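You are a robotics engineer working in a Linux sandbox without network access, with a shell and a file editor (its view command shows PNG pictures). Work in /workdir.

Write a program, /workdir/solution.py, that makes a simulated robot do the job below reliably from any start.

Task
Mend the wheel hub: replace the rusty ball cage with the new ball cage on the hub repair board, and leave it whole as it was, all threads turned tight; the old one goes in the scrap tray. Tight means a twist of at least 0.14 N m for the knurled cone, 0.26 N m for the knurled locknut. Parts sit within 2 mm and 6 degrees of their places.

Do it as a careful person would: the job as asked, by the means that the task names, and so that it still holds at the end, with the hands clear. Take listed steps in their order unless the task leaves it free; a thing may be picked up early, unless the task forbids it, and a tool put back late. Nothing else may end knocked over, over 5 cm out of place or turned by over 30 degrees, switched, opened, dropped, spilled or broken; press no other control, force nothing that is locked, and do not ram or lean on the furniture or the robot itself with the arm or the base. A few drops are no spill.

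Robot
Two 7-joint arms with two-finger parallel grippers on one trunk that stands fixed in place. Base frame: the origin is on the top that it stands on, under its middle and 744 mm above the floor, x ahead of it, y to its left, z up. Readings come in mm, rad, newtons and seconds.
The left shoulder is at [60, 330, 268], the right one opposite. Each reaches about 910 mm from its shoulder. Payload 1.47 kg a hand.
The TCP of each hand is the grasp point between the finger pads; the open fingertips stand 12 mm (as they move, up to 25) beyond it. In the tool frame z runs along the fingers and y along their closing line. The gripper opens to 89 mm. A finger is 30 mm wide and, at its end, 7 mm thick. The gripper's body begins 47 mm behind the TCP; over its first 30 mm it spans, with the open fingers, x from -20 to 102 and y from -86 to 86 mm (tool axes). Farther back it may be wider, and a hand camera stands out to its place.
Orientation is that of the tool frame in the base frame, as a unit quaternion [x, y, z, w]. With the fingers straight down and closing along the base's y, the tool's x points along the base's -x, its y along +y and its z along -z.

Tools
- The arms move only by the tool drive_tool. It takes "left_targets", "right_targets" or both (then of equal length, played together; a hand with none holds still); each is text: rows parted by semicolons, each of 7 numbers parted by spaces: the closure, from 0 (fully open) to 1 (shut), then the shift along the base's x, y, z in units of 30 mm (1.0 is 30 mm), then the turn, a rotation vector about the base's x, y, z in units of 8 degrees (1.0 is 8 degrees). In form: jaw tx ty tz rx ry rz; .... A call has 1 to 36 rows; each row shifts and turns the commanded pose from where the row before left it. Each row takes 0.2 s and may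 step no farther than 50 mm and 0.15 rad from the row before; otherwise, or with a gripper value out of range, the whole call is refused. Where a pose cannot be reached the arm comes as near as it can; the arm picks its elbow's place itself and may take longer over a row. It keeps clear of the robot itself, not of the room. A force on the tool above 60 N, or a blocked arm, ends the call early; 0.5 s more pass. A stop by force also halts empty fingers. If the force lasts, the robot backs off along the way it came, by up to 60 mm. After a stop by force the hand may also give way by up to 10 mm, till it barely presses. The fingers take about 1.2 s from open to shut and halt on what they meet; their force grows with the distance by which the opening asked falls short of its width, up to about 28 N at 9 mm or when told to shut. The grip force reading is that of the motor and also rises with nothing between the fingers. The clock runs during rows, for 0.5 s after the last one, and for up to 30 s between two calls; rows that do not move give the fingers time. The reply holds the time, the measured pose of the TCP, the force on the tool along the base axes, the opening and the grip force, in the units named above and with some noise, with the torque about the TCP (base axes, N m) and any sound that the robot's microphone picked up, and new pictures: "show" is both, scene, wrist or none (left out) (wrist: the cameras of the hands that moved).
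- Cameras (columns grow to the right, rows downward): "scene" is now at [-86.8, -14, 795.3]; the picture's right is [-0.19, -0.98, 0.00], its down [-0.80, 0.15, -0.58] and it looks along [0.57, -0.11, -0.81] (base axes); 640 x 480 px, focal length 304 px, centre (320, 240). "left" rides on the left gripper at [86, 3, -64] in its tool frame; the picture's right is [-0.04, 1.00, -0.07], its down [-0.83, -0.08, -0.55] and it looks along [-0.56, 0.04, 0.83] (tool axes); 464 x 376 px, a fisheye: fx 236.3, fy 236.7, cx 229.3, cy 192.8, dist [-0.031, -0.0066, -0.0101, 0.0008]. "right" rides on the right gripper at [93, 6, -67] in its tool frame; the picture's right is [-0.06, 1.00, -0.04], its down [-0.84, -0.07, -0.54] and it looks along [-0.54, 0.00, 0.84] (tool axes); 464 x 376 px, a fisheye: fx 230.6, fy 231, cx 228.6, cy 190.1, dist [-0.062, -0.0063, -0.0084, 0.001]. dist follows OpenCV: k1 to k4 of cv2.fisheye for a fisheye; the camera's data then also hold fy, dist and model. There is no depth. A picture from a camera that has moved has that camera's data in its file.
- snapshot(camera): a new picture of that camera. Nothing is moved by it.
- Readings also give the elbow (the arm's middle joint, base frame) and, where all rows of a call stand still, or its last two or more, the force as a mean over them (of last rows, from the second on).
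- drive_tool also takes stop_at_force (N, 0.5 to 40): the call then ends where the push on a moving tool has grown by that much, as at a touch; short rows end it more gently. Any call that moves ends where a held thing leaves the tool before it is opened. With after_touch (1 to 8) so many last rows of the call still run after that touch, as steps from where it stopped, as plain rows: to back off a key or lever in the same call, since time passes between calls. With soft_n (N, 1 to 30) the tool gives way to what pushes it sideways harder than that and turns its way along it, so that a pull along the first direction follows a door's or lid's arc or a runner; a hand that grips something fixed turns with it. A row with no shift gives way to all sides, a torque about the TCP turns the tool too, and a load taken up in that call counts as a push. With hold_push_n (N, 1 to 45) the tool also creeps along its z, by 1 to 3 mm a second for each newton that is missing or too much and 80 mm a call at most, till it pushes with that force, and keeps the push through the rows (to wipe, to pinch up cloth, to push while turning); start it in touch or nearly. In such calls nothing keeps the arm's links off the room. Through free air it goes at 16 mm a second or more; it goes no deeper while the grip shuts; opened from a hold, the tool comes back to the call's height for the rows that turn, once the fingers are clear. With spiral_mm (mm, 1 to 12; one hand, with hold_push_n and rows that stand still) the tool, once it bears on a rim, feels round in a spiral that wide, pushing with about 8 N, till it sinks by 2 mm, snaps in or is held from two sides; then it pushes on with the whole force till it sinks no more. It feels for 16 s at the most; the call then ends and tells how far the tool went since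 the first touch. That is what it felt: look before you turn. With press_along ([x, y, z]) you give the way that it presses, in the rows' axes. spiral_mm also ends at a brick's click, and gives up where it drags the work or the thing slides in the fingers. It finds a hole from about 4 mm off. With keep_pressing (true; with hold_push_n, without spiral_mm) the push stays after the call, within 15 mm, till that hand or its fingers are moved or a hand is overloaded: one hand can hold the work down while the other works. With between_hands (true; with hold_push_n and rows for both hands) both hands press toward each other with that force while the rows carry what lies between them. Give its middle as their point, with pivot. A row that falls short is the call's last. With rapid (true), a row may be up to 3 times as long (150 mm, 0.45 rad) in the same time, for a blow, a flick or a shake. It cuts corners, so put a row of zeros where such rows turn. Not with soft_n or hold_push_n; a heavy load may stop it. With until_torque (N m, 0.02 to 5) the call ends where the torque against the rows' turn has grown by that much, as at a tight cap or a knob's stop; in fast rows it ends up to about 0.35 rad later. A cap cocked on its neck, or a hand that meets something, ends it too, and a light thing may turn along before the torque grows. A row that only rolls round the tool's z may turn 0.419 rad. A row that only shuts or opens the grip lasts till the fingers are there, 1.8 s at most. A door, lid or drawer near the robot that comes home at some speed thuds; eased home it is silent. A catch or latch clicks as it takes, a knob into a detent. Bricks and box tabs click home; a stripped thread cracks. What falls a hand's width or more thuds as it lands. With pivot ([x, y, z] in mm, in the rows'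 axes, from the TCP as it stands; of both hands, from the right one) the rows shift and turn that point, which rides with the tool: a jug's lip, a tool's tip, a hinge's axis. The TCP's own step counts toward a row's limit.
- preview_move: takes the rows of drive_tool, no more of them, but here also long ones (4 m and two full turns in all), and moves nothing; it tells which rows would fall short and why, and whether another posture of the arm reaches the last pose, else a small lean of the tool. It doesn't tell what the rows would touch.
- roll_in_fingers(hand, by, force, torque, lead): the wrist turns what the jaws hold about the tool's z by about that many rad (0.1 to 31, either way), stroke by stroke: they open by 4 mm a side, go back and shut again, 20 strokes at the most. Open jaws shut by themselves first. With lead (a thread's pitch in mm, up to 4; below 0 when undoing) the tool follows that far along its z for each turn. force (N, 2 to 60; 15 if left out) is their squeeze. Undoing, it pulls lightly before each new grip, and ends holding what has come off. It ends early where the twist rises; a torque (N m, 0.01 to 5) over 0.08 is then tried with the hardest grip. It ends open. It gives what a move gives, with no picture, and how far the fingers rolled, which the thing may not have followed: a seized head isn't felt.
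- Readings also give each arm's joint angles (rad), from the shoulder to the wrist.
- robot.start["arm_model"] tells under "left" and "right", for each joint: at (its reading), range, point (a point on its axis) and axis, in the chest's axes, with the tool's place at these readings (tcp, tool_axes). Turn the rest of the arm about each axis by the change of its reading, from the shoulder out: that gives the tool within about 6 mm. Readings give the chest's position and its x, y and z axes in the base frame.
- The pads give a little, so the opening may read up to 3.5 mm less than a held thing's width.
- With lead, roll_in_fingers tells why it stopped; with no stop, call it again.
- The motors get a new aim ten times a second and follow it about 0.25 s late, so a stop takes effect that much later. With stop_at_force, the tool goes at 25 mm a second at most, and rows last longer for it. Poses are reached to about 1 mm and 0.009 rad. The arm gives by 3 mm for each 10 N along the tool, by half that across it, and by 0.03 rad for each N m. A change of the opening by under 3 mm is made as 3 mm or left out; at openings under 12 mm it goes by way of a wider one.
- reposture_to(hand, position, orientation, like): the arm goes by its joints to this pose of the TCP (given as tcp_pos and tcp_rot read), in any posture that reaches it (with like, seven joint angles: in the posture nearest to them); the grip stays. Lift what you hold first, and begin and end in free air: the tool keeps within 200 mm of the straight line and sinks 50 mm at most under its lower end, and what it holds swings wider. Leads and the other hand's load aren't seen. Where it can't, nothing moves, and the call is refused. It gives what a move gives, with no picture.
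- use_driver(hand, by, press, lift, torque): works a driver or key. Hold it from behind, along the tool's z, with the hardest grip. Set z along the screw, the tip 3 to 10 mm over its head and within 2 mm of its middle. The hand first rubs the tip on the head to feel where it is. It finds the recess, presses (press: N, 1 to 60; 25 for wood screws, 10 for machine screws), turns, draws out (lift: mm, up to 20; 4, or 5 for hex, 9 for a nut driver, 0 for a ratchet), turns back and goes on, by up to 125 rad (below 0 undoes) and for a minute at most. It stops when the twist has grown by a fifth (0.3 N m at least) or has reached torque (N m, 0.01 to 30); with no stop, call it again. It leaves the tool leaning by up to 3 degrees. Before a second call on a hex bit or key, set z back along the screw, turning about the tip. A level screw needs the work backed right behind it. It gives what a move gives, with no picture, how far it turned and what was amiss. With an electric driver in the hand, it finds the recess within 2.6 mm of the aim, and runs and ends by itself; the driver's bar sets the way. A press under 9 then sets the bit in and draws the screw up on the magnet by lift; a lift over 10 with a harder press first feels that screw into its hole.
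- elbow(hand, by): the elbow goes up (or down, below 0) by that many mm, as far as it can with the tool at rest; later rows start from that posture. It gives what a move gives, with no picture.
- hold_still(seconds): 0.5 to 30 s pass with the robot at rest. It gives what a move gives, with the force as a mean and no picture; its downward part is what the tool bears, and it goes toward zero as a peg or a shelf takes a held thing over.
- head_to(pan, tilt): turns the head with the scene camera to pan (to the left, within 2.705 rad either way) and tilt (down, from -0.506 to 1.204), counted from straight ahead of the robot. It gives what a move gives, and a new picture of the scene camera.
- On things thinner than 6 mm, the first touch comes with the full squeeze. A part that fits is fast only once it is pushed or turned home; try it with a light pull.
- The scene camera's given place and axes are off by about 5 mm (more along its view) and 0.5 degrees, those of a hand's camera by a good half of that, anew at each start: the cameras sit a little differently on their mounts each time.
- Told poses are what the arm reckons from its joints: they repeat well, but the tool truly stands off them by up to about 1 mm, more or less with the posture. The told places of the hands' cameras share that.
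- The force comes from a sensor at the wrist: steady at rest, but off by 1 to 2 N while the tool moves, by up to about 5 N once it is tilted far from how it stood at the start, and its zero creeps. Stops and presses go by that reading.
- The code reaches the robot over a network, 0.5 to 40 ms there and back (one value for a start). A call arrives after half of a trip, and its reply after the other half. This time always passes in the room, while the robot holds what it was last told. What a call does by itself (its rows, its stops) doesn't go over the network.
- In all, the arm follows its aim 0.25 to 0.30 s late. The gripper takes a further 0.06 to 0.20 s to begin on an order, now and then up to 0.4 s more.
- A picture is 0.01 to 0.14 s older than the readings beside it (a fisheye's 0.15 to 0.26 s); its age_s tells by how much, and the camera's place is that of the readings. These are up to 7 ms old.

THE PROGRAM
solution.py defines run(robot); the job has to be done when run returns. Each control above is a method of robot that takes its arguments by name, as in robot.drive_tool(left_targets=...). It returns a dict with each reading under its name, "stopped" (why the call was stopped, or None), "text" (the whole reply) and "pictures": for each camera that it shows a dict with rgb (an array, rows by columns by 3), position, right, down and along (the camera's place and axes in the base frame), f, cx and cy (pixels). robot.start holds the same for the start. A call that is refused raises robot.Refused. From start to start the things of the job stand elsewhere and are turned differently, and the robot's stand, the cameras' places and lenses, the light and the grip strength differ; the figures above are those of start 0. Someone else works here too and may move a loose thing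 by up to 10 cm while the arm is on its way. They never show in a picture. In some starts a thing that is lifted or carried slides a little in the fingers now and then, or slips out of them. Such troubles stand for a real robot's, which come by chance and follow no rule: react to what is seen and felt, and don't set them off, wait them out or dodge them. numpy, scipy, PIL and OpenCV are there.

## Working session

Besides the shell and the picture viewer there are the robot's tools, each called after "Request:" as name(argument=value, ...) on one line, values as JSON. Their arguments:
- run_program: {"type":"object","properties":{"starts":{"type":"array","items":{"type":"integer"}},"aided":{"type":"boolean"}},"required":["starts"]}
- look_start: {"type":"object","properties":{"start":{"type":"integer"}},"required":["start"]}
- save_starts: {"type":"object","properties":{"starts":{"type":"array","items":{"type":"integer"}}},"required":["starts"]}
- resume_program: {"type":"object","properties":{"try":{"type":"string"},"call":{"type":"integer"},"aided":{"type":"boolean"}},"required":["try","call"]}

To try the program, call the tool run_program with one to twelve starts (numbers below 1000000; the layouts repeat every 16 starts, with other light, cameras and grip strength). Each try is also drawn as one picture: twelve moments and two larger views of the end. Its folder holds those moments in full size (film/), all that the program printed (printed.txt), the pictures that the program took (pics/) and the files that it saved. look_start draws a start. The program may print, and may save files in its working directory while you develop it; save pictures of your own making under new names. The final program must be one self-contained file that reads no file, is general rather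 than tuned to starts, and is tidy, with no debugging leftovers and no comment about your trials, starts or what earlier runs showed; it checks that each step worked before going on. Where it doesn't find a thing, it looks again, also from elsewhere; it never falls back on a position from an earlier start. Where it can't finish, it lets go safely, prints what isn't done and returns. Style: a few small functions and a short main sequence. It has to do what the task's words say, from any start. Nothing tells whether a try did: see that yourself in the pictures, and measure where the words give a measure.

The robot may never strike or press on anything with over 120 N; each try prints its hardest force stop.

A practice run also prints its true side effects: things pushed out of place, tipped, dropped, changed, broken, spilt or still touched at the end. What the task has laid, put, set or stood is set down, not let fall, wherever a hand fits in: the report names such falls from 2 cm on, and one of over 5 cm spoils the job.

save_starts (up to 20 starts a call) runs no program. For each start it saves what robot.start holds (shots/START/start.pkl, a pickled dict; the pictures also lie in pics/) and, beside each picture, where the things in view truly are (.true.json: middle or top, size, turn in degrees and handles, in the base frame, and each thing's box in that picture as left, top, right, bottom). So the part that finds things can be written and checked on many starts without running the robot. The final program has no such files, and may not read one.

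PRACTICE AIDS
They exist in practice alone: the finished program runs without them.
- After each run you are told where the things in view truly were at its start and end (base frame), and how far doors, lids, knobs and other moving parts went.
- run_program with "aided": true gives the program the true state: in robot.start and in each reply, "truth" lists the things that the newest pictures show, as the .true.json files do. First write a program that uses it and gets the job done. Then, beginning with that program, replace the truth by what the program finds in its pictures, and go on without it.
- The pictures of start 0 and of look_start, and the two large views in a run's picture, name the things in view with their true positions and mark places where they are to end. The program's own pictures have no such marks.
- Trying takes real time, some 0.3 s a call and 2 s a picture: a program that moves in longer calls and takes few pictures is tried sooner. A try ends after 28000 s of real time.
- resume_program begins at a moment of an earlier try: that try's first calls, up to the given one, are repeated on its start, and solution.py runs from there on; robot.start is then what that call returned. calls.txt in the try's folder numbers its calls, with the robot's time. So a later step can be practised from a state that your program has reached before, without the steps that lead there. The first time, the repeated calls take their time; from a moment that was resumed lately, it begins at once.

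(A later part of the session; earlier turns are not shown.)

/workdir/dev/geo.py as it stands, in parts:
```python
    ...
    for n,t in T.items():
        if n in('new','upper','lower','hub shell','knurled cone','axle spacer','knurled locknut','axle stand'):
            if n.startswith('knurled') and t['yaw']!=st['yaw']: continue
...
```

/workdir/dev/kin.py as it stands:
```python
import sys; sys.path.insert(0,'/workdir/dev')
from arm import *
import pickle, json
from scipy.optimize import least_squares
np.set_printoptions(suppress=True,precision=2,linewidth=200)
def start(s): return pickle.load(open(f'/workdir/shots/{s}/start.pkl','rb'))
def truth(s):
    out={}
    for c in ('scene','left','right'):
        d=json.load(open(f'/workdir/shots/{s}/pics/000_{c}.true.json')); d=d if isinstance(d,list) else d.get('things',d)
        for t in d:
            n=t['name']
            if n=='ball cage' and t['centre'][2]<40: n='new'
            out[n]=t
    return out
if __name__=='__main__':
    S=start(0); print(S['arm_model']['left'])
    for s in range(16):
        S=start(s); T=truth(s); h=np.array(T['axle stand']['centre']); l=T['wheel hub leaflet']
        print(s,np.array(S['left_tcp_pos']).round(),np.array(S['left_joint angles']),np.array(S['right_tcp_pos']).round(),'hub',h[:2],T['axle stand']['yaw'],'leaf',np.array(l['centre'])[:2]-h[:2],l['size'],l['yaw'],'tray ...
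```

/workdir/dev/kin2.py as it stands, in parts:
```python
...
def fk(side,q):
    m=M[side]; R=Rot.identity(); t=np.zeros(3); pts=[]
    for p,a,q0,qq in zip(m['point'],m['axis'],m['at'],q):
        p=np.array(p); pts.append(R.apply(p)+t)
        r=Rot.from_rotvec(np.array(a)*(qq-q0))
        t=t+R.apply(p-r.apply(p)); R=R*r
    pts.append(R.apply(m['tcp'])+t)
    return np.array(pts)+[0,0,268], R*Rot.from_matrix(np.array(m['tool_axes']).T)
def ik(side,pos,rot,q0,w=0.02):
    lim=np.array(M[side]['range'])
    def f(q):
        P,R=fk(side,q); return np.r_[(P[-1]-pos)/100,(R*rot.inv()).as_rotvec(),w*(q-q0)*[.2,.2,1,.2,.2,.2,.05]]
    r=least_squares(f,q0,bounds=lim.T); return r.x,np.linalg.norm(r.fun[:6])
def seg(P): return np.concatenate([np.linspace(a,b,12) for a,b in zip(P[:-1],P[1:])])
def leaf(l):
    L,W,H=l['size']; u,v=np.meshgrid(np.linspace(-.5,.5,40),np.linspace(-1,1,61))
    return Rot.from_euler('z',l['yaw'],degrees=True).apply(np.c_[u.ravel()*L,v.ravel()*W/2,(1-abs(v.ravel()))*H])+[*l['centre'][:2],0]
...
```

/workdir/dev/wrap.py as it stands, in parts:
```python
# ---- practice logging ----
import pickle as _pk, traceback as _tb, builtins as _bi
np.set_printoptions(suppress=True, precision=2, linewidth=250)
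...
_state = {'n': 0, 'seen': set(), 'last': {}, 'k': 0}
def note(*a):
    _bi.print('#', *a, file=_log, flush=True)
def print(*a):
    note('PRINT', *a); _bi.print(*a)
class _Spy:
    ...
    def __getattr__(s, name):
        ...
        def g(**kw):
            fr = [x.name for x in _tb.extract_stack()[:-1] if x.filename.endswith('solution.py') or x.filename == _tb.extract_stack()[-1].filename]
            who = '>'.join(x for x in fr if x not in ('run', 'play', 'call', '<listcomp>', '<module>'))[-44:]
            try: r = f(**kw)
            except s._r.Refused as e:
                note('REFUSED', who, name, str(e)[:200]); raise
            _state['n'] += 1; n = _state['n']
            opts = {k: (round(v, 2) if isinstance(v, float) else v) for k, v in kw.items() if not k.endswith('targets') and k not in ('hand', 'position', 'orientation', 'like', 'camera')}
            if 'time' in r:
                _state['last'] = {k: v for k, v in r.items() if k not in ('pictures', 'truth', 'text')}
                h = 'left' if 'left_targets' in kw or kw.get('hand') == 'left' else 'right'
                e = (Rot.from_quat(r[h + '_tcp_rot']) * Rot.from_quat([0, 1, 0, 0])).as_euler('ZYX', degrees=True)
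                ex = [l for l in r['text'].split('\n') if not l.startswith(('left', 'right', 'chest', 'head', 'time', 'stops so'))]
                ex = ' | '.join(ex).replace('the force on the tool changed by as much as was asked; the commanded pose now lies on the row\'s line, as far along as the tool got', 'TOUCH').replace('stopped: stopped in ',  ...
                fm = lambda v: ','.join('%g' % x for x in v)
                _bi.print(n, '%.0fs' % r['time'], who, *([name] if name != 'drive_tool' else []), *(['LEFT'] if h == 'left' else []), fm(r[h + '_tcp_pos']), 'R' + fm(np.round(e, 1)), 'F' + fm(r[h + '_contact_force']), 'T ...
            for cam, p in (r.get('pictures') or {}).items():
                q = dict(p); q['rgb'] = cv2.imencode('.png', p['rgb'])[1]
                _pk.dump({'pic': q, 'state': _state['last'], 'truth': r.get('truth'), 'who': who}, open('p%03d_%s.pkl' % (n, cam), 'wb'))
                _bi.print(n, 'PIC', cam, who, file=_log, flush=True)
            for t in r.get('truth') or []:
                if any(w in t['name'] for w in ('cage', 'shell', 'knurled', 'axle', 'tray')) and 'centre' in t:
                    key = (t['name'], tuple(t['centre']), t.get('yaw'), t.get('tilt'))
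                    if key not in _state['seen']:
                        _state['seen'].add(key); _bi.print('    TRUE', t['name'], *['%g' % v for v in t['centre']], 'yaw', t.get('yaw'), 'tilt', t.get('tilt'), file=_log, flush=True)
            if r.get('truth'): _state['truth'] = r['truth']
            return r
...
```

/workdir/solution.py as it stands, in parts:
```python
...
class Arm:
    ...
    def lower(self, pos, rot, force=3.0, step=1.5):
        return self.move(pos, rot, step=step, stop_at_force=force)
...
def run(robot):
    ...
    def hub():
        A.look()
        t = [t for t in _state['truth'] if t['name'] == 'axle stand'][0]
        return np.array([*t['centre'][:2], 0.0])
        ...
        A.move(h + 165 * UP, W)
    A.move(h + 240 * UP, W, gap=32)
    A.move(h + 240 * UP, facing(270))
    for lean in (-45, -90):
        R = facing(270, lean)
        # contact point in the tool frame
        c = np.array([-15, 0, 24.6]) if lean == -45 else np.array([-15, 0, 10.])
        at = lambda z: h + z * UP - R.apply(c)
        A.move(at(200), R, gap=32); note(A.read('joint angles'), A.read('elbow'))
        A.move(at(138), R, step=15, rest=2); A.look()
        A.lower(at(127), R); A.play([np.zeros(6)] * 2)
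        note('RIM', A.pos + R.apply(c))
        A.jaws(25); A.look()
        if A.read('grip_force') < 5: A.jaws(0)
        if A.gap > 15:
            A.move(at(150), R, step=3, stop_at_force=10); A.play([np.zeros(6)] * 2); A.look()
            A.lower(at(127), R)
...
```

```bash
cd /workdir; cat > dev/core1.py <<'E'
from dataclasses import dataclass

import cv2
import numpy as np
from scipy.spatial.transform import Rotation as Rot

UP = np.array([0.0, 0.0, 1.0])
FULL_GAP = 89.0
TIPS = np.array([0.0, 0.0, 24.7])
SIDE_EDGE = np.array([-15.0, 0.0, 8.0])
LEANED = np.array([-2.0, 0.0, 21.5])
AXLE_HEIGHT, AXLE_WIDTH = 152.0, 9.5
STROKE = (30.0, 330.0)


class Trouble(Exception):
    pass


@dataclass
class Part:
    name: str
    width: float
    height: float
    seat: float
    hold: float
    twist: float = 0.0
    place: np.ndarray = None


def facing(yaw, lean=0.0):
    return Rot.from_euler('ZY', [yaw, -lean], degrees=True) * Rot.from_quat([0, 1, 0, 0])


class Arm:
    def __init__(self, robot, side):
        self.robot, self.side, self.reply = robot, side, robot.start
        self.point, self.opening = TIPS, FULL_GAP
        self.sync()

    def read(self, name):
        return np.array(self.reply[f'{self.side}_{name}'], float)

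    rot = property(lambda self: Rot.from_quat(self.read('tcp_rot')))
    at = property(lambda self: self.read('tcp_pos') + self.rot.apply(self.point))
    gap = property(lambda self: float(self.read('finger_gap')))
    force = property(lambda self: self.read('contact_force'))

    @property
    def yaw(self):
        x, y, _ = self.aim_rot.apply([0, 1, 0])
        return np.degrees(np.arctan2(-x, y)) % 360

    def sync(self):
        self.aim, self.aim_rot = self.read('tcp_pos'), self.rot

    def play(self, shift, turn, rows, rest=0, **options):
        steps = [np.r_[shift / 30, np.degrees(turn) / 8] / rows] * rows + [np.zeros(6)] * rest
        for first in range(0, len(steps), 36):
            text = '; '.join(' '.join(f'{v:.5f}' for v in (1 - self.opening / FULL_GAP, *step)) for step in steps[first:first + 36])
            self.reply = self.robot.drive_tool(**{f'{self.side}_targets': text}, **options)
            if self.reply['stopped']:
                break
        self.aim, self.aim_rot = self.aim + shift, Rot.from_rotvec(turn) * self.aim_rot
        miss = self.read('tcp_pos') - self.aim
        if self.reply['stopped'] or 'hold_push_n' in options or np.linalg.norm(miss) > 6:
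            self.sync()
        elif shift.any() and np.linalg.norm(self.force) < 2:
            self.aim = self.aim + 0.3 * miss
            self.aim_rot = Rot.from_rotvec(0.3 * (self.rot * self.aim_rot.inv()).as_rotvec()) * self.aim_rot
        return self.reply['stopped']

    def move(self, to, rot=None, step=40.0, **options):
        rot = self.aim_rot if rot is None else rot
        shift, turn = to - rot.apply(self.point) - self.aim, (rot * self.aim_rot.inv()).as_rotvec()
        return self.play(shift, turn, int(max(np.linalg.norm(shift) / step, np.linalg.norm(turn) / 0.145)) + 1, **options)

    def feel(self, to, force=3.0, step=1.5):
        return self.move(to, step=step, stop_at_force=force)

    def roll(self, yaw, rise=0.0, step=23.0, **options):
        by = yaw - self.yaw
        return self.play(rise * UP, np.radians(by) * UP, int(abs(by) / step) + 1, **options)

    def stay(self, rows=2, **options):
        return self.play(np.zeros(3), np.zeros(3), rows, **options)

    def jaws(self, gap):
        self.opening = gap
        self.stay()


class Job:
    def __init__(self, robot):
        self.robot = robot
        self.left, self.arm = Arm(robot, 'left'), Arm(robot, 'right')

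    def picture(self):
        self.arm.stay(1)
        return self.robot.snapshot(camera='right')['pictures']['right']

    def true(self, name, near=None):
        self.picture()
        c = [np.array(t['centre']) for t in _state['truth'] if t['name'] == name and (name != 'ball cage' or t['centre'][2] < 40)]
        if not c: raise Trouble('no ' + name)
        return c[0] * [1, 1, 0]

    def survey(self):
        left, arm = self.left, self.arm
        left.move(left.at * [1, 1, 0] + 380 * UP)
        left.move(np.array([360, 170, 390.0]))
        self.robot.snapshot(camera='scene')
        board = np.array([t for t in _state['truth'] if t['name'] == 'hub repair board'][0]['centre']) * [1, 1, 0]
        arm.reply = self.robot.reposture_to(hand='right', position=[400, -330, 340], orientation=list(facing(180).as_quat()), like=[0, -0.5, 0, 2.1, 0, 1.5, 0])
        arm.sync()
        arm.move(board + [0, 70, 255], facing(90, -15))
        self.axle, self.tray, new = self.true('axle stand'), self.true('scrap tray'), self.true('ball cage')
        arm.move(self.axle + 200 * UP, facing(90)); self.picture()
        arm.roll(270); self.picture()
        arm.opening = 0
        arm.roll(180)
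        arm.move(self.axle + 183 * UP, facing(180))
        arm.feel(self.axle + 125 * UP, step=2)
        self.top = arm.at[2] - 0.45
        self.floor = self.top - AXLE_HEIGHT
        self.rise()
        spot = self.free_spot(25)
        self.hover(spot, 25)
        arm.feel(spot + (self.floor - 25) * UP, step=2)
        self.floor = arm.at[2] - 0.45
        k = self.k = (self.top - self.floor) / AXLE_HEIGHT
        note('floor', self.floor, 'k', k)
        self.rise()
        P = lambda n, w, h, s, hold, t=0: Part(n, w * k, h * k, self.floor + s * k, hold * k, t)
        self.nut = P('knurled locknut', 24.1, 8.0, 138.6, -2.0, 0.34)
        self.spacer = P('axle spacer', 18, 8.0, 130.6, 0.8)
        self.cone = P('knurled cone', 25, 14.2, 116.4, 6.0, 0.20)
        self.shell = P('hub shell', 52.3, 72.3, 47.2, 56)
        self.old = P('rusty ball cage', 26, 7.1, 114.4, 0.8)
        self.new = P('ball cage', 26, 7.1, 114.4, 0.8)
        self.new.place = new

    def free_spot(self, width):
        self.arm.move(self.axle + self.arm.at[2] * UP, facing(180))
        view, offsets = top_view(self.picture(), self.axle + self.floor * UP, 220)
        r, g, b = cv2.GaussianBlur(view, (0, 0), 1.0).transpose(2, 0, 1)
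        blue = cv2.morphologyEx(np.uint8(b - r > 0.12 * (b + r) + 2), cv2.MORPH_CLOSE, np.ones((7, 7)))
        room = cv2.distanceTransform(blue, cv2.DIST_L2, 5)
        x, y = offsets[..., 0], offsets[..., 1]
        allowed = (np.hypot(x, y) > 110) & (x > -35) & (x + y > 0)
        liked = (-35, 115) if width > 40 else (90, 70)
        score = np.where(allowed, np.minimum(room, 40) - 0.05 * np.hypot(x - liked[0], y - liked[1]), -99)
        best = np.unravel_index(score.argmax(), score.shape)
        note('SPOT', offsets[best], room[best])
        return self.axle + offsets[best]

    def rise(self, extra=0.0):
        self.arm.move(self.arm.at * [1, 1, 0] + (self.top + 18 + extra) * UP, step=25)

    def hover(self, place, height, rot=None):
        self.arm.move(place + self.arm.at[2] * UP, rot, step=30)
        self.arm.move(place + (self.floor + height) * UP, rot, step=25)

    def hold_stand(self):
        left = self.left
        rot = facing(340, 40) * Rot.from_euler('z', -90, degrees=True)
        spot = self.axle + np.array([-40, 10, 20]) * self.k + self.floor * UP
        left.opening = 0
        left.move(np.array([spot[0] - 60, spot[1] + 120, 340]), rot)
        left.move(spot + [-50, 18, 70], rot)
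        left.move(spot + 16 * UP, rot, step=10)
        left.feel(spot - 6 * UP)
        left.stay(8, hold_push_n=25, press_along=[0, 0, -1], keep_pressing=True)
        note('LEFT', left.at - spot, left.read('joint angles'), left.read('elbow'))
        self.robot.snapshot(camera='left')

    def pinch(self, place, level, width, yaws, slack=16):
        arm = self.arm
        for yaw in yaws:
            arm.jaws(width + slack)
            arm.roll(yaw)
            arm.move(place + level * UP, facing(yaw), step=5, stop_at_force=4)
            before = arm.force
            arm.jaws(0)
            if abs(arm.gap - width) > 2.5:
                raise Trouble('gap %.1f for %.1f' % (arm.gap, width))
            across = arm.rot.apply([0, 1, 0]) * [1, 1, 0]
            note('PINCH', round((arm.at - place) @ across, 2), round((arm.force - before) @ across, 2))
            place = place + across * ((arm.at - place + 0.15 * (arm.force - before)) @ across)
        return place

    def stack_top(self, expected):
        arm = self.arm
        arm.opening = 30
        arm.move(self.axle + (self.top + 8) * UP, facing(arm.yaw), step=25)
        arm.jaws(AXLE_WIDTH * self.k + 3.5)
        arm.feel(self.axle + (expected + 3) * UP, step=4) or arm.feel(self.axle + (expected - 9) * UP)
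        note('STACK', round(arm.at[2] - expected, 2))
        return arm.at[2]

    def grip(self, part):
        self.arm.jaws(0)
        self.check(part)

    def check(self, part):
        if abs(self.arm.gap - part.width) > 2.5:
            self.picture()
            raise Trouble(f'the {part.name} is not in the fingers')

    def unscrew(self, part, level):
        arm = self.arm
        for _ in range(16):
            arm.jaws(part.width + 8)
            arm.roll(STROKE[0])
            arm.move(self.axle + level * UP, facing(STROKE[0]), step=8)
            self.grip(part)
            arm.roll(STROKE[1], rise=0.83 * self.k)
            if not arm.feel(self.axle + (level + 6) * UP, force=5, step=2.5):
                return
            level += 0.83 * self.k
        raise Trouble(f'the {part.name} does not come off')

    def lift_off(self, part):
        arm = self.arm
        if arm.feel(self.axle + (self.top + part.hold + 6) * UP, force=8, step=5):
            self.picture()
            raise Trouble(f'the {part.name} sticks')
        self.rise(max(part.hold, 0))
        self.check(part)

    def park(self, part):
        arm = self.arm
        arm.roll(180)
        spot = self.free_spot(part.width)
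        self.hover(spot, max(part.hold, 0) + 8)
        self.check(part)
        arm.feel(spot + (self.floor + part.hold - 4) * UP)
        self.picture()
        part.place = arm.at * [1, 1, 0]
        arm.jaws(part.width + 14)
        self.rise()

    def take_off(self, part):
        arm = self.arm
        if part is self.shell:
            level = part.seat + part.hold
            arm.move(self.axle + (self.top + 8) * UP, facing(180))
        else:
            level = self.stack_top(part.seat + part.height) - part.height + part.hold
            arm.move(arm.at + 2 * UP)
        if part is self.nut:
            self.axle = self.pinch(self.axle, level, part.width, (180, 90), 10)
            note('AXLE', self.axle)
        if part.twist:
            self.unscrew(part, level)
        else:
            self.pinch(self.axle, level, part.width, (180,), 10)
        self.lift_off(part)
        self.park(part)

    def find(self, part):
        for _ in range(3):
            self.arm.opening = 70
            self.hover(part.place, part.height + 45, facing(180))
            seen = self.true(part.name)
            moved = np.linalg.norm(seen - part.place)
            part.place = seen
            if moved < 10:
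                return
            note('MOVED', part.name, moved)
            self.rise()

    def fetch(self, part):
        self.find(part)
        self.pinch(part.place + np.random.uniform(-1, 1, 3) * [1, 1, 0], self.floor + max(part.hold, 0.8), part.width, (225, 135), 12)
        self.rise(max(part.hold, 0))
        self.check(part)
        self.arm.roll(180)
        self.picture()

    def slide_on(self, part, hold, rest):
        """Lower the held part over the axle till its foot is at rest or lower."""
        arm = self.arm
        at = self.axle
        self.hover(at, self.top - self.floor + hold + 6)
        self.picture()
        self.check(part)
        for _ in range(4):
            for level, step in ((self.top - 6, 2), (rest + 3, 5), (part.seat - 3, 1.5)):
                if arm.at[2] > level + hold and arm.feel(at + (level + hold) * UP, step=step):
                    break
            note('SLIDE', part.name, 'to top', round(arm.at[2] - hold - self.top, 1), 'to seat', round(arm.at[2] - hold - part.seat, 1))
            if arm.at[2] - hold < rest:
                return
            self.picture()
            arm.stay(4, hold_push_n=6, spiral_mm=4, press_along=[0, 0, -1])
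            at = arm.at * [1, 1, 0]
            note('SPIRAL', at - self.axle)
            self.check(part)
        raise Trouble(f'the {part.name} does not go on')

    def screw(self, part):
        arm = self.arm
        level = arm.at[2] - 1.0
        for _ in range(16):
            arm.move(self.axle + level * UP, facing(arm.yaw))
            if arm.opening: self.grip(part)
            if arm.roll(STROKE[0], rise=-0.83 * self.k, step=12, until_torque=part.twist):
                arm.stay(); note('TIGHT', arm.read('torque'))
                self.picture()
                return
            level = max(level - 0.83 * self.k, part.seat + part.hold)
            arm.jaws(part.width + 8)
            arm.roll(STROKE[1])
        raise Trouble(f'the {part.name} does not get tight')

    def put_back(self, part):
        arm = self.arm
        self.fetch(part)
        if part.twist:
            arm.move(self.axle + arm.at[2] * UP, step=30)
            arm.roll(STROKE[1])
        self.slide_on(part, max(part.hold, 0.8), part.seat + (8.5 if part.twist else 1.5))
        if part.twist:
            self.screw(part)
        arm.jaws(part.width + 8)
        self.stack_top(part.seat + part.height)
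        self.rise()
        self.picture()

    def scrap(self, rot):
        arm = self.arm
        self.hover(self.tray, 90, rot)
        self.tray = self.true('scrap tray')
        self.hover(self.tray, 40)
        self.check(self.old)
        arm.feel(self.tray + self.floor * UP, step=3)
        arm.jaws(self.old.width + 10)
        self.hover(self.tray, 90); self.picture()
        self.rise()
        arm.point = TIPS
        arm.move(self.tray + (self.top + 30) * UP, facing(180))

    def change_upper(self):
        arm, k = self.arm, self.k
        rim = self.shell.seat + self.shell.height
        arm.opening = self.old.width + 6
        self.rise(20)
        arm.roll(270)
        arm.point = SIDE_EDGE
        arm.move(self.axle + (self.top + 30) * UP, facing(270, -90))
        note(arm.read('joint angles'), arm.read('elbow'))
        arm.move(self.axle + (rim + 7) * UP, facing(270, -90), step=12)
        arm.feel(self.axle + (rim - 4) * UP)
        note('RIM', arm.at[2] - rim)
        self.grip(self.old)
        self.old.hold = 6
        self.lift_off(self.old)
        self.picture()
        self.scrap(facing(270, -40))
        note(arm.read('joint angles'), arm.read('elbow'))
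        self.find(self.new)
        self.pinch(self.new.place, self.floor + 10 + 0.8, self.new.width, (225, 135), 12)
        arm.feel(arm.at + 14 * UP, force=8, step=3)
        self.rise()
        arm.roll(180)
        self.slide_on(self.new, 0.8, rim + 1.0)
        arm.jaws(self.new.width + 8)
        self.stack_top(self.new.seat + self.new.height)
        self.rise(); self.picture()

    def change_lower(self):
        arm, k = self.arm, self.k
        self.old.seat = self.new.seat = self.floor + 45.2 * k
        self.take_off(self.shell)
        lean = facing(110, 26)
        arm.point = LEANED
        arm.opening = self.old.width + 12
        arm.move(self.axle + (self.top + 25) * UP, lean)
        arm.move(self.axle + (self.old.seat + 35) * UP, lean, step=15)
        self.picture()
        arm.feel(self.axle + self.old.seat * UP, step=4)
        self.grip(self.old); self.picture()
        self.lift_off(self.old)
        self.picture()
        self.scrap(facing(110, 5))
        self.find(self.new)
        at = self.pinch(self.new.place, self.floor + 10, self.new.width, (200, 110), 12)
        arm.jaws(self.new.width + 12)
        arm.point = LEANED
        arm.move(at + (self.floor + 30) * UP, lean)
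        arm.move(at + (self.floor + 10) * UP, lean, step=3, stop_at_force=3)
        self.grip(self.new); self.picture()
        arm.point = arm.rot.inv().apply(at + (self.floor + 10) * UP - arm.read('tcp_pos')) * [1, 0, 1]
        arm.feel(arm.at + 14 * UP, force=8, step=3)
        self.rise(10)
        self.slide_on(self.new, 0, self.new.seat + 1.5)
        arm.jaws(self.new.width + 12)
        arm.move(self.axle + (self.old.seat + 35) * UP, step=15); self.picture()
        self.rise(10)
        arm.point = TIPS
        self.put_back(self.shell)


def project(pic, points):
    local = (points - pic['position']) @ np.array([pic['right'], pic['down'], pic['along']]).T
    x, y, z = np.moveaxis(local, -1, 0)
    if pic.get('model') == 'fisheye':
        off = np.hypot(x, y) + 1e-9
        angle = np.minimum(np.arctan2(off, z), 1.35)
        scale = angle * np.polyval([*pic['dist'][::-1], 1], angle ** 2) / off
    else:
        scale = 1 / np.maximum(z, 1)
    return np.float32(pic['cx'] + pic['f'] * scale * x), np.float32(pic['cy'] + pic.get('fy', pic['f']) * scale * y)


def top_view(pic, middle, reach):
    x, y = np.mgrid[-reach:reach + 1, -reach:reach + 1]
    offsets = np.stack([x, y, 0 * x], -1)
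    return cv2.remap(np.float32(pic['rgb']), *project(pic, middle + offsets), cv2.INTER_LINEAR), offsets


def run(robot):
    job = Job(robot)
    job.survey()
    job.hold_stand()
    for part in (job.nut, job.spacer, job.cone):
        note('OFF', part.name)
        job.take_off(part)
    job.arm.opening = 60
    job.arm.move(job.axle + (job.top + 18) * UP, facing(180))
    job.picture()
    upper = any(t['name'] == 'rusty ball cage' and t['centre'][2] > 100 for t in _state['truth'])
    note('CHANGE', 'upper' if upper else 'lower')
    job.change_upper() if upper else job.change_lower()
    for part in (job.cone, job.spacer, job.nut):
        note('ON', part.name)
        job.put_back(part)
    job.left.move(job.left.at + [-30, 10, 60], step=15)
    job.rise(60); job.picture()
    print('done')
E
python - <<'E'
import re
s=open('/workdir/dev/wrap.py').read()
s=s.replace("import pickle as _pk,","import warnings as _w; _w.simplefilter('ignore')\nimport pickle as _pk,")
s=s.replace("not in ('run', 'play', 'call',","not in ('run', 'play', 'call', 'stay',")
s=s.replace("if 'time' in r:","if 'time' in r and not who.endswith('picture'):")
open('/workdir/dev/wrap.py','w').write(s)
E
cat dev/core1.py dev/wrap.py > solution.py; python -c "import ast;ast.parse(open('/workdir/solution.py').read())"
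```

```text
(no output)
```

Request:
run_program(starts=[3,8], aided=true)

```text
start 3: the program ran to its end; ended at 3 s after 3 calls; force stops 0; side effects: none; picture: runs/008_start3/film.png
truly, at the start (base frame, mm): hub shell middle [331.0, -211.0, 95.0], turned 15.0 degrees; ball cage middle [558.0, -239.0, 25.0], turned 0.0 degrees; axle spacer middle [331.0, -211.0, 146.0], turned 15.0 degrees; knurled cone middle [331.0, -211.0, 135.0], turned 110.0 degrees; knurled locknut middle [331.0, -211.0, 154.0], turned 15.0 degrees; rusty ball cage middle [331.0, -211.0, 129.0], turned 15.0 degrees; overhaul scrap top [533.0, -123.0, 15.0], turned -159.0 degrees; wheel hub leaflet middle [354.0, 101.0, 137.0], turned 7.0 degrees; scrap tray middle [533.0, -123.0, 25.0], turned -159.0 degrees; hub repair board middle [416.0, -193.0, 23.0], turned 0.0 degrees; axle stand middle [331.0, -211.0, 87.0], turned 15.0 degrees
truly, at the end (base frame, mm): hub shell middle [331.0, -211.0, 95.0], turned 15.0 degrees; ball cage middle [558.0, -239.0, 25.0], turned 0.0 degrees; axle spacer middle [331.0, -211.0, 146.0], turned 15.0 degrees; knurled cone middle [331.0, -211.0, 135.0], turned 110.0 degrees; knurled locknut middle [331.0, -211.0, 154.0], turned 15.0 degrees; rusty ball cage middle [331.0, -211.0, 129.0], turned 15.0 degrees; overhaul scrap top [533.0, -123.0, 15.0], turned -159.0 degrees; wheel hub leaflet middle [354.0, 101.0, 137.0], turned 7.0 degrees; axle stand middle [331.0, -211.0, 87.0], turned 15.0 degrees
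Traceback (most recent call last):
  File "solution.py", line 488, in run
    try: _inner(_Spy(robot))
         ~~~~~~^^^^^^^^^^^^^
  File "solution.py", line 425, in run
    job.survey()
    ~~~~~~~~~~^^
  File "solution.py", line 113, in survey
    board = np.array([t for t in _state['truth'] if t['name'] == 'hub repair board'][0]['centre']) * [1, 1, 0]
                     ~~~~~~~~~~~~~~~~~~~~~~~~~~~~~~~~~~~~~~~~~~~~~~~~~~~~~~~~~~~~~~~^^^
IndexError: list index out of range

start 8: the program ran to its end; ended at 209 s after 146 calls; force stops 0; side effects: overhaul axle is still touched; picture: runs/008_start8/film.png
truly, at the start (base frame, mm): ball cage middle [507.0, -309.0, 22.0], turned -5.0 degrees; hub shell middle [323.0, -254.0, 97.0], turned 1.0 degrees; ball cage middle [323.0, -254.0, 134.0], turned 1.0 degrees; knurled cone middle [323.0, -254.0, 140.0], turned 1.0 degrees; knurled locknut middle [323.0, -254.0, 160.0], turned 1.0 degrees; overhaul scrap top [513.0, -226.0, 13.0], turned -178.0 degrees; wheel hub leaflet middle [408.0, 77.0, 129.0], turned -5.0 degrees; axle stand middle [323.0, -254.0, 90.0], turned 1.0 degrees; hub repair board middle [373.0, -253.0, 20.0], turned -5.0 degrees; scrap tray middle [513.0, -226.0, 24.0], turned -178.0 degrees
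truly, at the end (base frame, mm): ball cage middle [507.0, -311.0, 22.0], turned -5.0 degrees; hub shell middle [324.0, -257.0, 97.0], turned 2.0 degrees; ball cage middle [324.0, -257.0, 134.0], turned 2.0 degrees; axle spacer middle [427.0, -294.0, 13.0], turned 2.0 degrees; knurled cone middle [324.0, -257.0, 140.0], turned 2.0 degrees; knurled locknut middle [415.0, -185.0, 13.0], turned 30.0 degrees; overhaul scrap top [513.0, -228.0, 13.0], turned -178.0 degrees; axle stand middle [324.0, -257.0, 90.0], turned 2.0 degrees; hub repair board middle [373.0, -255.0, 20.0], turned -5.0 degrees; scrap tray middle [513.0, -228.0, 24.0], turned -178.0 degrees; wheel hub leaflet middle [408.0, 77.0, 129.0], turned -5.0 degrees
Traceback (most recent call last):
  File "solution.py", line 488, in run
    try: _inner(_Spy(robot))
         ~~~~~~^^^^^^^^^^^^^
  File "solution.py", line 429, in run
    job.take_off(part)
    ~~~~~~~~~~~~^^^^^^
  File "solution.py", line 255, in take_off
    self.unscrew(part, level)
    ~~~~~~~~~~~~^^^^^^^^^^^^^
  File "solution.py", line 216, in unscrew
    self.grip(part)
    ~~~~~~~~~^^^^^^
  File "solution.py", line 203, in grip
    self.check(part)
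    ~~~~~~~~~~^^^^^^
  File "solution.py", line 208, in check
    raise Trouble(f'the {part.name} is not in the fingers')
<run_path>.Trouble: the knurled cone is not in the fingers
```

```bash
cd /workdir; grep -v "PIC\|TRUE" runs/008_start8/log.txt | sed 's/take_off>//; s/survey>//' | cut -c1-165 | sed -n '5,48p;70,86p;100,160p'
```

```text
12 13s move 322.6,-254,225 R90,-0.1,-0.1 F0.1,-0.1,-0.1 T0 g88.9/0.2  
15 16s roll 322.6,-254.2,224.8 R-89.8,0.2,-0.1 F0.3,0.1,-0.3 T0 g88.9/0  
18 18s roll 322.7,-254.5,224.9 R179.7,0,0 F-0.2,0,-0.2 T0 g4.5/1.4  
19 19s move 323,-254.5,207.9 R-179.9,0,0 F0,0.1,0 T0.01 g0/17.6  
20 21s feel>move 323,-254.4,194.8 R-179.9,0,0 F-0.2,0.2,0.5 T0.01 g0/17.9 saf=3.0 stopped in row 9: TOUCH
21 22s rise>move 323,-254,212.9 R-179.9,0.1,0 F0.5,-0.1,-0.2 T0.01 g0/17.5  
22 22s free_spot>move 323,-254.3,212.8 R-179.9,0,0 F0,0,-0.2 T0 g0/17.6  
# SPOT [90 70  0] 42.15039
25 24s hover>move 413,-183.8,212.6 R-179.9,-0.1,0.1 F-0.1,0.1,-0.1 T0 g0/17.2  
26 26s hover>move 412.7,-183.9,67.8 R-179.9,0,0 F0.2,0,0.2 T0 g0/17.4  
27 31s feel>move 412.9,-183.6,33.2 R-179.9,0,0 F0.2,0,0.3 T0 g0/22 saf=3.0 stopped in row 20: TOUCH
# floor 8.050000000000004 k 1.0631578947368423
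28 33s rise>move 412.2,-183.9,212.4 R-179.9,0.1,0 F0.1,-0.1,-0.2 T0 g0/17.3  
29 36s hold_stand>move LEFT 205.6,-118.1,358.7 R70.2,-0,-40 F-0.8,0,0.7 T0.02 g0/20.6  
30 38s hold_stand>move LEFT 214.7,-207.9,148 R70,-0.1,-39.9 F-0.9,0.1,0.6 T0.02 g0/20.9  
31 40s hold_stand>move LEFT 265,-237.1,64.6 R70,-0.1,-39.9 F-1.1,-0.1,0.7 T0.04 g0/20.4  
32 43s hold_stand>feel>move LEFT 265.3,-236.9,51.6 R70,-0.1,-39.9 F-0.9,0,1.2 T0.03 g0/20.5 saf=3.0 stopped in row 11 (left hand): TOUCH
33 45s hold_stand LEFT 265.3,-237.2,51.5 R70.3,0,-40.5 F-6.4,10.6,23.8 T0.16 g0/20.3 hold_push_n=25 press_along=[0, 0, -1] keep_pressing=True 
# LEFT [-0.08  0.75  3.4 ] [-0.97 -0.82  2.25  2.03 -0.2   0.24 -0.17] [-40. 112. 444.]
# OFF knurled locknut
35 47s stack_top>move 322.6,-254.9,201.4 R180,0.2,-0.1 F-0.1,-0.2,-0.3 T0 g30.1/0  
36 48s stack_top>jaws 322.7,-254.4,201.8 R180,0.2,0 F-0.1,-0.2,-0.2 T0 g14/0.2  
37 49s stack_top>feel>move 323,-254.3,191.5 R-179.9,0.1,0 F-0.1,-0.1,-0.1 T0 g14/0 saf=3.0 
38 50s stack_top>feel>move 322.8,-254.2,190.1 R180,0.1,0 F0,0,0 T0 g14/0.1 saf=3.0 stopped in row 3: TOUCH
# STACK 1.49
39 51s move 322.8,-254.3,192.2 R180,0.2,0 F0,-0.1,-0.3 T0.01 g14/0  
40 53s pinch>jaws 322.8,-254.3,192.3 R180,0.2,0 F0,-0.1,-0.3 T0 g36/0  
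41 53s pinch>roll 322.8,-254.3,192.2 R180,0.2,0 F0,-0.2,-0.3 T0.01 g36/0  
42 54s pinch>move 323.2,-254.2,179.3 R180,0.1,0 F0.1,-0.1,-0.3 T0 g36/0.3 saf=4 
43 56s pinch>jaws 323,-254.5,179.1 R180,0,0.1 F-0.1,-1.9,0 T0.03 g25.5/27.8  
# PINCH 0.55 1.8
44 57s pinch>jaws 323.3,-253.7,179.3 R180,0,0.1 F0.1,0,-0.2 T0.01 g35.7/0  
45 58s pinch>roll 323,-253.8,179.3 R90.2,-0,0.2 F-0.1,0.3,-0.5 T0.01 g35.7/0.1  the right upper arm leant on something, up to 33 N | hardest press of base, trunk or 
46 59s pinch>move 322.8,-253.9,179.2 R90.1,-0,0.2 F0.1,0.2,-0.4 T0.01 g35.7/0.1 saf=4 the left wrist leant on something, up to 14 N | hardest press of base, trunk or
47 61s pinch>jaws 323.4,-254.6,179.2 R90.1,0,0 F2.6,-1.6,-0.3 T0.01 g25.5/28.2  the left wrist leant on something, up to 30 N | hardest press of base, trunk or arm s
# PINCH -0.4 -2.5
# AXLE [ 323.77 -254.82    0.  ]
48 62s unscrew>jaws 323.1,-254.5,179 R90.2,0.1,0.1 F0,0.1,-0.3 T0 g33.6/0  the left wrist leant on something, up to 20 N | hardest press of base, trunk or arm so far
49 63s unscrew>roll 323,-254.4,179.3 R29.9,0,0 F0,-0.1,0 T0 g33.6/0.1  the right upper arm leant on something, up to 42 N | hardest press of base, trunk or arm so fa
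50 64s unscrew>move 323.4,-254.6,179.2 R30,0.1,0.1 F-0.3,0.1,-0.2 T0 g33.6/0  the left wrist leant on something, up to 22 N | hardest press of base, trunk or arm so 
51 65s unscrew>grip>jaws 323.9,-254.4,179.1 R30,-0.1,-0.1 F1.2,0.1,-0.1 T-0.04 g25.5/28.3  the left wrist leant on something, up to 22 N | hardest press of base, tru
52 69s unscrew>roll 323.6,-255,179.8 R-29.7,-0.4,-0 F0,-1.3,-1.5 T-0.02 g25.2/27.5  the right upper arm leant on something, up to 18 N | hardest press of base, trunk
53 70s unscrew>feel>move 323.6,-255.1,179.8 R-30,-0.2,0.1 F-3.4,-0.5,1.2 T-0.01 g25.2/27.4 saf=5 hardest press of base, trunk or arm so far: 42 N | stopped in row 2:
54 71s unscrew>jaws 323.6,-255.1,180 R-30,-0.2,0.2 F-0.1,-0.1,-0.3 T0.01 g33.9/0.2  hardest press of base, trunk or arm so far: 42 N
76 113s unscrew>roll 324.5,-256,184.6 R-29.5,-0.3,-0.1 F0.4,-4.5,0.5 T-0.01 g25.5/28.3  the left wrist leant on something, up to 6 N | hardest press of base, trunk o
77 114s unscrew>feel>move 324.4,-256.1,184.6 R-29.3,-0.2,0.1 F2.9,-1.4,-0.2 T0.01 g25.5/27.9 saf=5 hardest press of base, trunk or arm so far: 42 N | stopped in row 
78 116s unscrew>jaws 324.1,-254.8,184.7 R-29.8,-0.3,-0.1 F0,0.2,-0.2 T0 g33.6/0  hardest press of base, trunk or arm so far: 42 N
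79 119s unscrew>roll 323.4,-253.9,184.4 R29.4,-0.1,-0.1 F-0.2,0.3,-0.2 T0 g33.6/0.1  the right upper arm leant on something, up to 28 N | hardest press of base, trun
80 120s unscrew>move 323.5,-253.7,184.6 R29.4,-0.1,-0.1 F-0.2,0.1,-0.1 T0.01 g33.6/0.1  the left wrist leant on something, up to 27 N | hardest press of base, trunk 
81 121s unscrew>grip>jaws 324.5,-254.9,183.9 R29.3,-0.2,-0.3 F4.8,-6,-0.2 T0.02 g25.2/28.2  the left wrist leant on something, up to 25 N | hardest press of base, tr
82 124s unscrew>roll 324.6,-255.7,184.9 R-30.6,-0.1,-0.3 F2.6,-7.1,-0.9 T-0.01 g25.2/27.8  the right upper arm leant on something, up to 15 N | hardest press of base
83 125s unscrew>feel>move 324.5,-255.9,184.9 R-30.9,-0.1,-0.2 F1.9,-3.5,-0.9 T0.02 g25.2/28.8 saf=5 hardest press of base, trunk or arm so far: 42 N | stopped in row
84 127s unscrew>jaws 324.5,-256,185 R-30.6,-0.2,-0.2 F-0.1,-0.1,-0.1 T0 g34.3/0.2  hardest press of base, trunk or arm so far: 42 N
85 130s unscrew>roll 323.2,-253.4,185.3 R30.4,0.3,-0.2 F-0.2,0.1,-0.1 T0 g34.3/0.1  hardest press of base, trunk or arm so far: 42 N
86 131s unscrew>move 322.4,-252.4,185.3 R30.5,0.3,-0.2 F-0.2,0.1,-0.1 T0 g34.3/0  hardest press of base, trunk or arm so far: 42 N
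87 132s unscrew>grip>jaws 323.9,-254.6,186 R30.3,0.3,-0.5 F5,-8.7,-0.1 T-0.01 g25.2/28.3  hardest press of base, trunk or arm so far: 42 N
88 136s unscrew>roll 324.1,-255.2,186.7 R-30,-0.1,-0.3 F3.9,-9.1,0.9 T-0.01 g25.2/28  hardest press of base, trunk or arm so far: 42 N
89 137s unscrew>feel>move 324.2,-255.7,186.6 R-29.8,-0.1,-0.3 F0,-1.9,-0.5 T0.01 g25.2/28.2 saf=5 hardest press of base, trunk or arm so far: 42 N | stopped in row 3
90 138s unscrew>jaws 324.2,-255.7,186.7 R-29.8,-0.1,-0.3 F-0.1,0.1,0.1 T0 g34.3/0.1  hardest press of base, trunk or arm so far: 42 N
91 141s unscrew>roll 323.6,-254.9,186.9 R29.8,-0,-0.4 F-0.3,0,0.1 T0 g34.3/0.1  the left wrist leant on something, up to 31 N | hardest press of base, trunk or arm s
92 142s unscrew>move 323.5,-253.7,186.2 R29.7,0.3,-0.1 F-0.2,0,-0.2 T0 g34.3/0  the left wrist leant on something, up to 28 N | hardest press of base, trunk or arm s
# SPOT [90 70  0] 40.190693
108 165s park>hover>move 414.6,-184.2,213.7 R-179.7,0.3,-0.1 F-0.4,0.2,-0.1 T0 g25.5/27.5  hardest press of base, trunk or arm so far: 42 N
109 167s park>hover>move 414.5,-184.3,40.9 R-179.7,0.3,-0.1 F-0.1,0.2,0 T0 g25.5/28.1  hardest press of base, trunk or arm so far: 42 N
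110 169s park>feel>move 413.9,-184.4,34.3 R-179.7,0.2,0 F-0.4,0,0.1 T-0.01 g25.5/28.2 saf=3.0 hardest press of base, trunk or arm so far: 42 N | stopped in row 7: TO
113 171s park>jaws 413.9,-184.3,34.4 R-179.7,0.3,0 F-0.4,-0.1,0.2 T-0.01 g39.2/0  hardest press of base, trunk or arm so far: 42 N
114 173s park>rise>move 413.3,-184.9,212.4 R-179.7,0.3,0 F-0.4,0.1,-0.3 T0 g39.2/0  hardest press of base, trunk or arm so far: 42 N
# OFF axle spacer
115 175s stack_top>move 324.1,-255.4,202.5 R-179.7,0,-0.3 F0,0.2,0 T-0.01 g30.4/0  hardest press of base, trunk or arm so far: 42 N
116 176s stack_top>jaws 324,-255.3,202.6 R-179.7,-0.1,-0.3 F-0.3,0.1,-0.1 T0 g13.3/0.1  hardest press of base, trunk or arm so far: 42 N
117 177s stack_top>feel>move 324.2,-255.2,182.9 R-179.7,-0.1,-0.3 F-0.1,-0.1,0.1 T0 g13.3/0.1 saf=3.0 hardest press of base, trunk or arm so far: 42 N
118 178s stack_top>feel>move 324.1,-255.3,181.5 R-179.7,-0.1,-0.3 F-0.4,0.2,0.3 T0 g13.3/0.1 saf=3.0 hardest press of base, trunk or arm so far: 42 N | stopped in ro
# STACK 1.4
119 179s move 323.9,-255.1,183.5 R-179.7,0,-0.3 F-0.3,0.2,0 T0 g13.3/0.2  hardest press of base, trunk or arm so far: 42 N
120 181s pinch>jaws 323.9,-255,183.6 R-179.7,0,-0.3 F-0.3,0.2,-0.1 T0 g29/0.1  hardest press of base, trunk or arm so far: 42 N
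121 181s pinch>roll 323.8,-255,183.7 R179.8,-0,-0.2 F-0.2,0.1,0.1 T0 g29/0.1  hardest press of base, trunk or arm so far: 42 N
122 182s pinch>move 323.6,-254.8,173.3 R179.8,-0.2,0.2 F-0.3,0.1,0.2 T-0.01 g29/0.1 saf=4 hardest press of base, trunk or arm so far: 42 N
123 184s pinch>jaws 323.6,-255.9,173.6 R179.7,-0.2,0.3 F-0.3,-3.6,0.8 T0 g19.2/27.6  hardest press of base, trunk or arm so far: 42 N
# PINCH 1.23 3.7
124 185s lift_off>feel>move 323.7,-254.6,201 R179.8,-0.2,0.2 F-0.3,0.1,-0.1 T-0.01 g19.2/27.9 saf=8 hardest press of base, trunk or arm so far: 42 N
125 186s lift_off>rise>move 323.1,-254.6,213.2 R179.8,-0.1,0.2 F0.1,0.2,-0.1 T0 g19.2/27.9  hardest press of base, trunk or arm so far: 42 N
126 187s park>roll 323.2,-254.6,213.3 R179.8,-0.1,0.2 F0,0.1,-0.1 T-0.01 g19.2/27.5  hardest press of base, trunk or arm so far: 42 N
127 187s park>free_spot>move 324.1,-254.9,213.2 R179.8,-0.2,0.2 F-0.2,0.1,-0.2 T0 g19.2/28.1  hardest press of base, trunk or arm so far: 42 N
# SPOT [103 -39   0] 41.181393
130 190s park>hover>move 427.2,-294,213.7 R179.8,-0.2,0.2 F-0.3,0.2,-0.1 T-0.01 g19.2/27.7  hardest press of base, trunk or arm so far: 42 N
131 192s park>hover>move 426.9,-293.6,41.7 R179.8,-0.1,0.2 F-0.3,-0.5,-0.2 T0 g19.2/27.9  hardest press of base, trunk or arm so far: 42 N
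132 194s park>feel>move 426.9,-293.6,34.5 R179.8,-0.2,0.2 F-0.1,0.1,-0.3 T0 g19.2/27.6 saf=3.0 hardest press of base, trunk or arm so far: 42 N | stopped in row 8: T
135 196s park>jaws 427.1,-293.5,34.7 R179.8,-0.1,0.2 F-0.3,0.1,-0.2 T-0.01 g33.2/0.1  hardest press of base, trunk or arm so far: 42 N
136 198s park>rise>move 426.2,-294,212.1 R179.7,-0.1,0.2 F-0.5,0,-0.5 T-0.01 g33.2/0  hardest press of base, trunk or arm so far: 42 N
# OFF knurled cone
137 199s stack_top>move 323,-255.2,202 R-179.8,0.3,-0.1 F-0.4,-0.1,0.3 T0 g30.1/0  hardest press of base, trunk or arm so far: 42 N
138 201s stack_top>jaws 323.3,-255.1,201.8 R-179.8,0.3,-0.1 F-0.2,0.1,0 T-0.01 g13.3/0  hardest press of base, trunk or arm so far: 42 N
139 202s stack_top>feel>move 323.2,-255,192.7 R-179.8,0.3,-0.1 F-0.5,-0.4,-0.2 T0 g13.3/0.1 saf=3.0 hardest press of base, trunk or arm so far: 42 N | stopped in row
# STACK 21.1
140 203s move 322.9,-254.9,195.1 R-179.8,0.3,-0.1 F-0.1,0.1,0 T0 g13.3/0.1  hardest press of base, trunk or arm so far: 42 N
141 204s unscrew>jaws 323,-254.9,195.1 R-179.8,0,-0.3 F-0.2,0,-0.1 T0 g33.9/0.1  hardest press of base, trunk or arm so far: 42 N
142 206s unscrew>roll 323.6,-253.9,194.6 R29.7,0.2,-0.2 F-0.3,0.2,-0.3 T0 g33.9/0  the right upper arm leant on something, up to 23 N | hardest press of base, trunk 
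143 207s unscrew>move 324.2,-254.1,184.4 R29.5,-0.1,-0.1 F0.5,0.4,0.4 T-0.01 g33.9/0.1  the right upper arm leant on something, up to 28 N | hardest press of base, t
144 208s unscrew>grip>jaws 325.1,-255.8,183.7 R29.4,-0.3,-0.1 F3,-5.3,0 T0 g10.1/27.5  the left wrist leant on something, up to 14 N | hardest press of base, trunk o
# PRINT Traceback (most recent call last):
  File "solution.py", line 488, in run
    try: _inner(_Spy(robot))
         ~~~~~~^^^^^^^^^^^^^
  File "solution.py", line 429, in run
    job.take_off(part)
    ~~~~~~~~~~~~^^^^^^
  File "solution.py", line 255, in take_off
    self.unscrew(part, level)
    ~~~~~~~~~~~~^^^^^^^^^^^^^
  File "solution.py", line 216, in unscrew
    self.grip(part)
    ~~~~~~~~~^^^^^^
  File "solution.py", line 203, in grip
    self.check(part)
    ~~~~~~~~~~^^^^^^
  File "solution.py", line 208, in check
    raise Trouble(f'the {part.name} is not in the fingers')
<run_path>.Trouble: the knurled cone is not in the fingers
```

View /workdir/runs/008_start8/film.png

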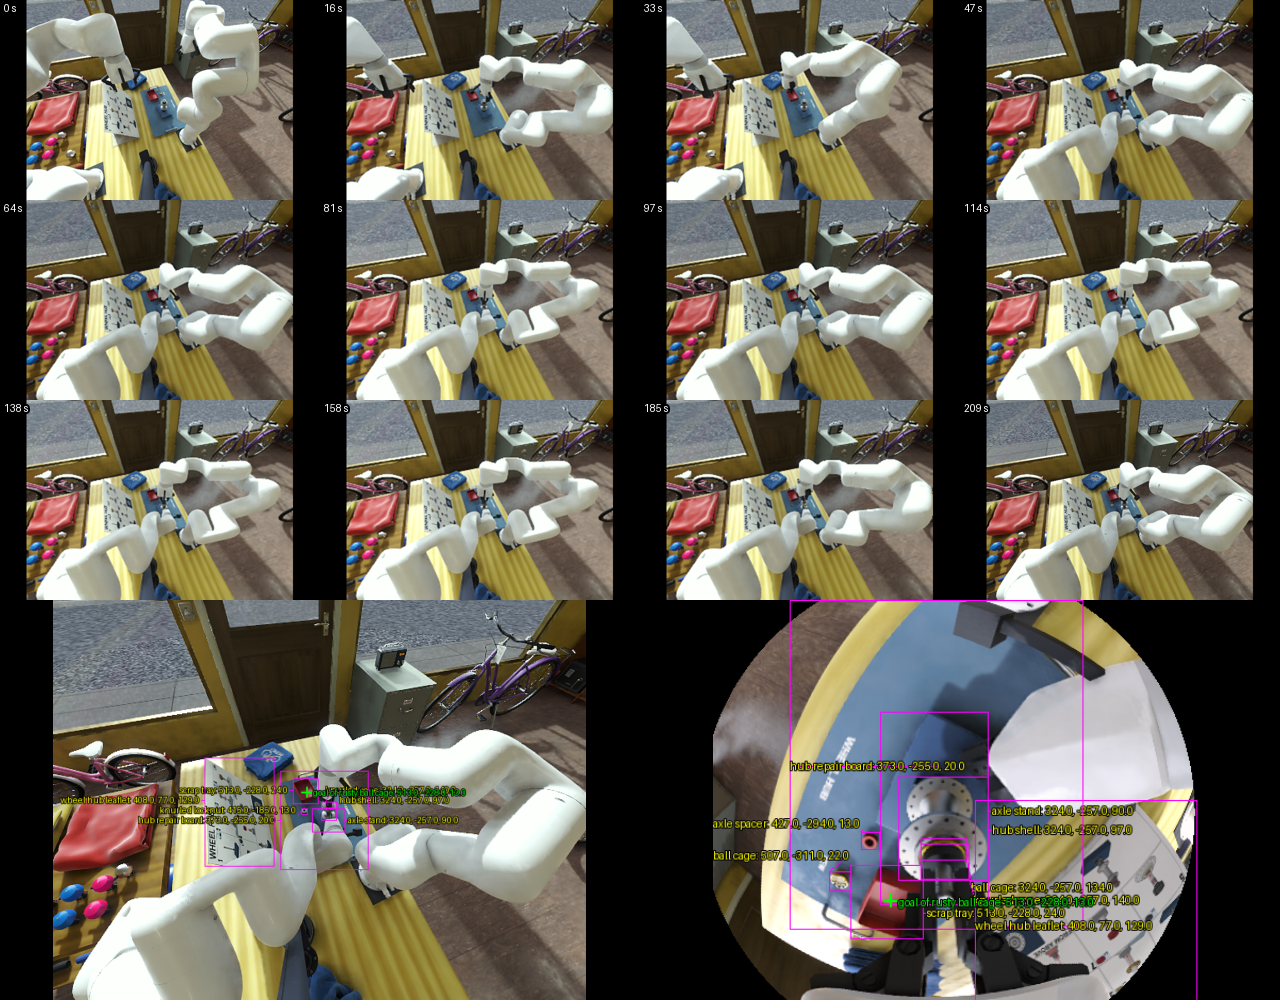

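```bash
cd /workdir/dev; cat > /tmp/k3.py <<'E'
import sys; sys.path.insert(0,'/workdir/dev')
from kin2 import *
for tgt,lean,q3 in (((90,-85),40,0),((60,-40),40,0),((60,-40),40,-.3),((0,0),38,-.3),((0,0),38,-.15)):
    out=[];Q=[]
    for s in range(16):
        T=truth(s); h=np.array([*T['axle stand']['centre'][:2],30]); c=h+[-40,14,0]
        d=np.degrees(np.arctan2(tgt[1]-c[1],tgt[0]-c[0]))
        R=facing(d+180,lean)*Rot.from_euler('z',-90,degrees=True)
        q,e=ik('left',c-R.apply([0,0,24]),R,np.array([1.3-q3,.45,q3,2.1,-1.3,.5,.57]))
        P,_=fk('left',q); top=P[6]-R.apply([0,0,97]); S=seg(np.array([*P[:6],top,P[6],P[7]]))
        hi=S[(S[:,2]>170)]
        out.append([d,e,np.linalg.norm(S[:,None]-leaf(T['wheel hub leaflet'])[None],axis=2).min(),np.linalg.norm(S[:,None]-np.linspace([10,0,80],[-100,0,795],30)[None],axis=2).min(),np.linalg.norm((S-[60,-330,268])[:,:2],axis=1).min(),np.linalg.norm((hi-h)[:,:2],axis=1).min()]);Q.append(q)
    out=np.array(out); print(tgt,lean,q3,'dir',out[:,0].min().round(),out[:,0].max().round(),'err',out[:,1].max().round(2),'leaf/pole/shoulder/hub',out[:,2:].min(0).round(),out[:,2:].argmin(0),np.mean(Q,0),np.std(Q,0))
E
python /tmp/k3.py
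```

```text
(90, -85) 40 0 dir 141.0 161.0 err 0.0 leaf/pole/shoulder/hub [ 89. 159. 210. 164.] [12 12  8  8] [ 1.23  0.47 -0.    2.09 -1.54  0.42  0.54] [0.02 0.04 0.   0.05 0.05 0.05 0.05]
(60, -40) 40 0 dir 138.0 154.0 err 0.0 leaf/pole/shoulder/hub [ 87. 160. 216. 163.] [12 12  8  8] [ 1.21  0.46 -0.    2.1  -1.65  0.36  0.55] [0.02 0.04 0.   0.06 0.04 0.03 0.05]
(60, -40) 40 -0.3 dir 138.0 154.0 err 0.0 leaf/pole/shoulder/hub [ 90. 160. 216. 163.] [12 12  8  8] [ 1.47  0.48 -0.3   2.1  -1.58  0.25  0.56] [0.03 0.04 0.   0.06 0.05 0.04 0.05]
(0, 0) 38 -0.3 dir 140.0 152.0 err 0.0 leaf/pole/shoulder/hub [ 89. 167. 213. 153.] [12 12  8  8] [ 1.46  0.48 -0.3   2.1  -1.46  0.23  0.44] [0.03 0.04 0.   0.06 0.04 0.03 0.07]
(0, 0) 38 -0.15 dir 140.0 152.0 err 0.0 leaf/pole/shoulder/hub [ 89. 167. 213. 153.] [12 12  8  8] [ 1.33  0.46 -0.15  2.1  -1.51  0.29  0.45] [0.03 0.04 0.   0.06 0.03 0.03 0.06]
```

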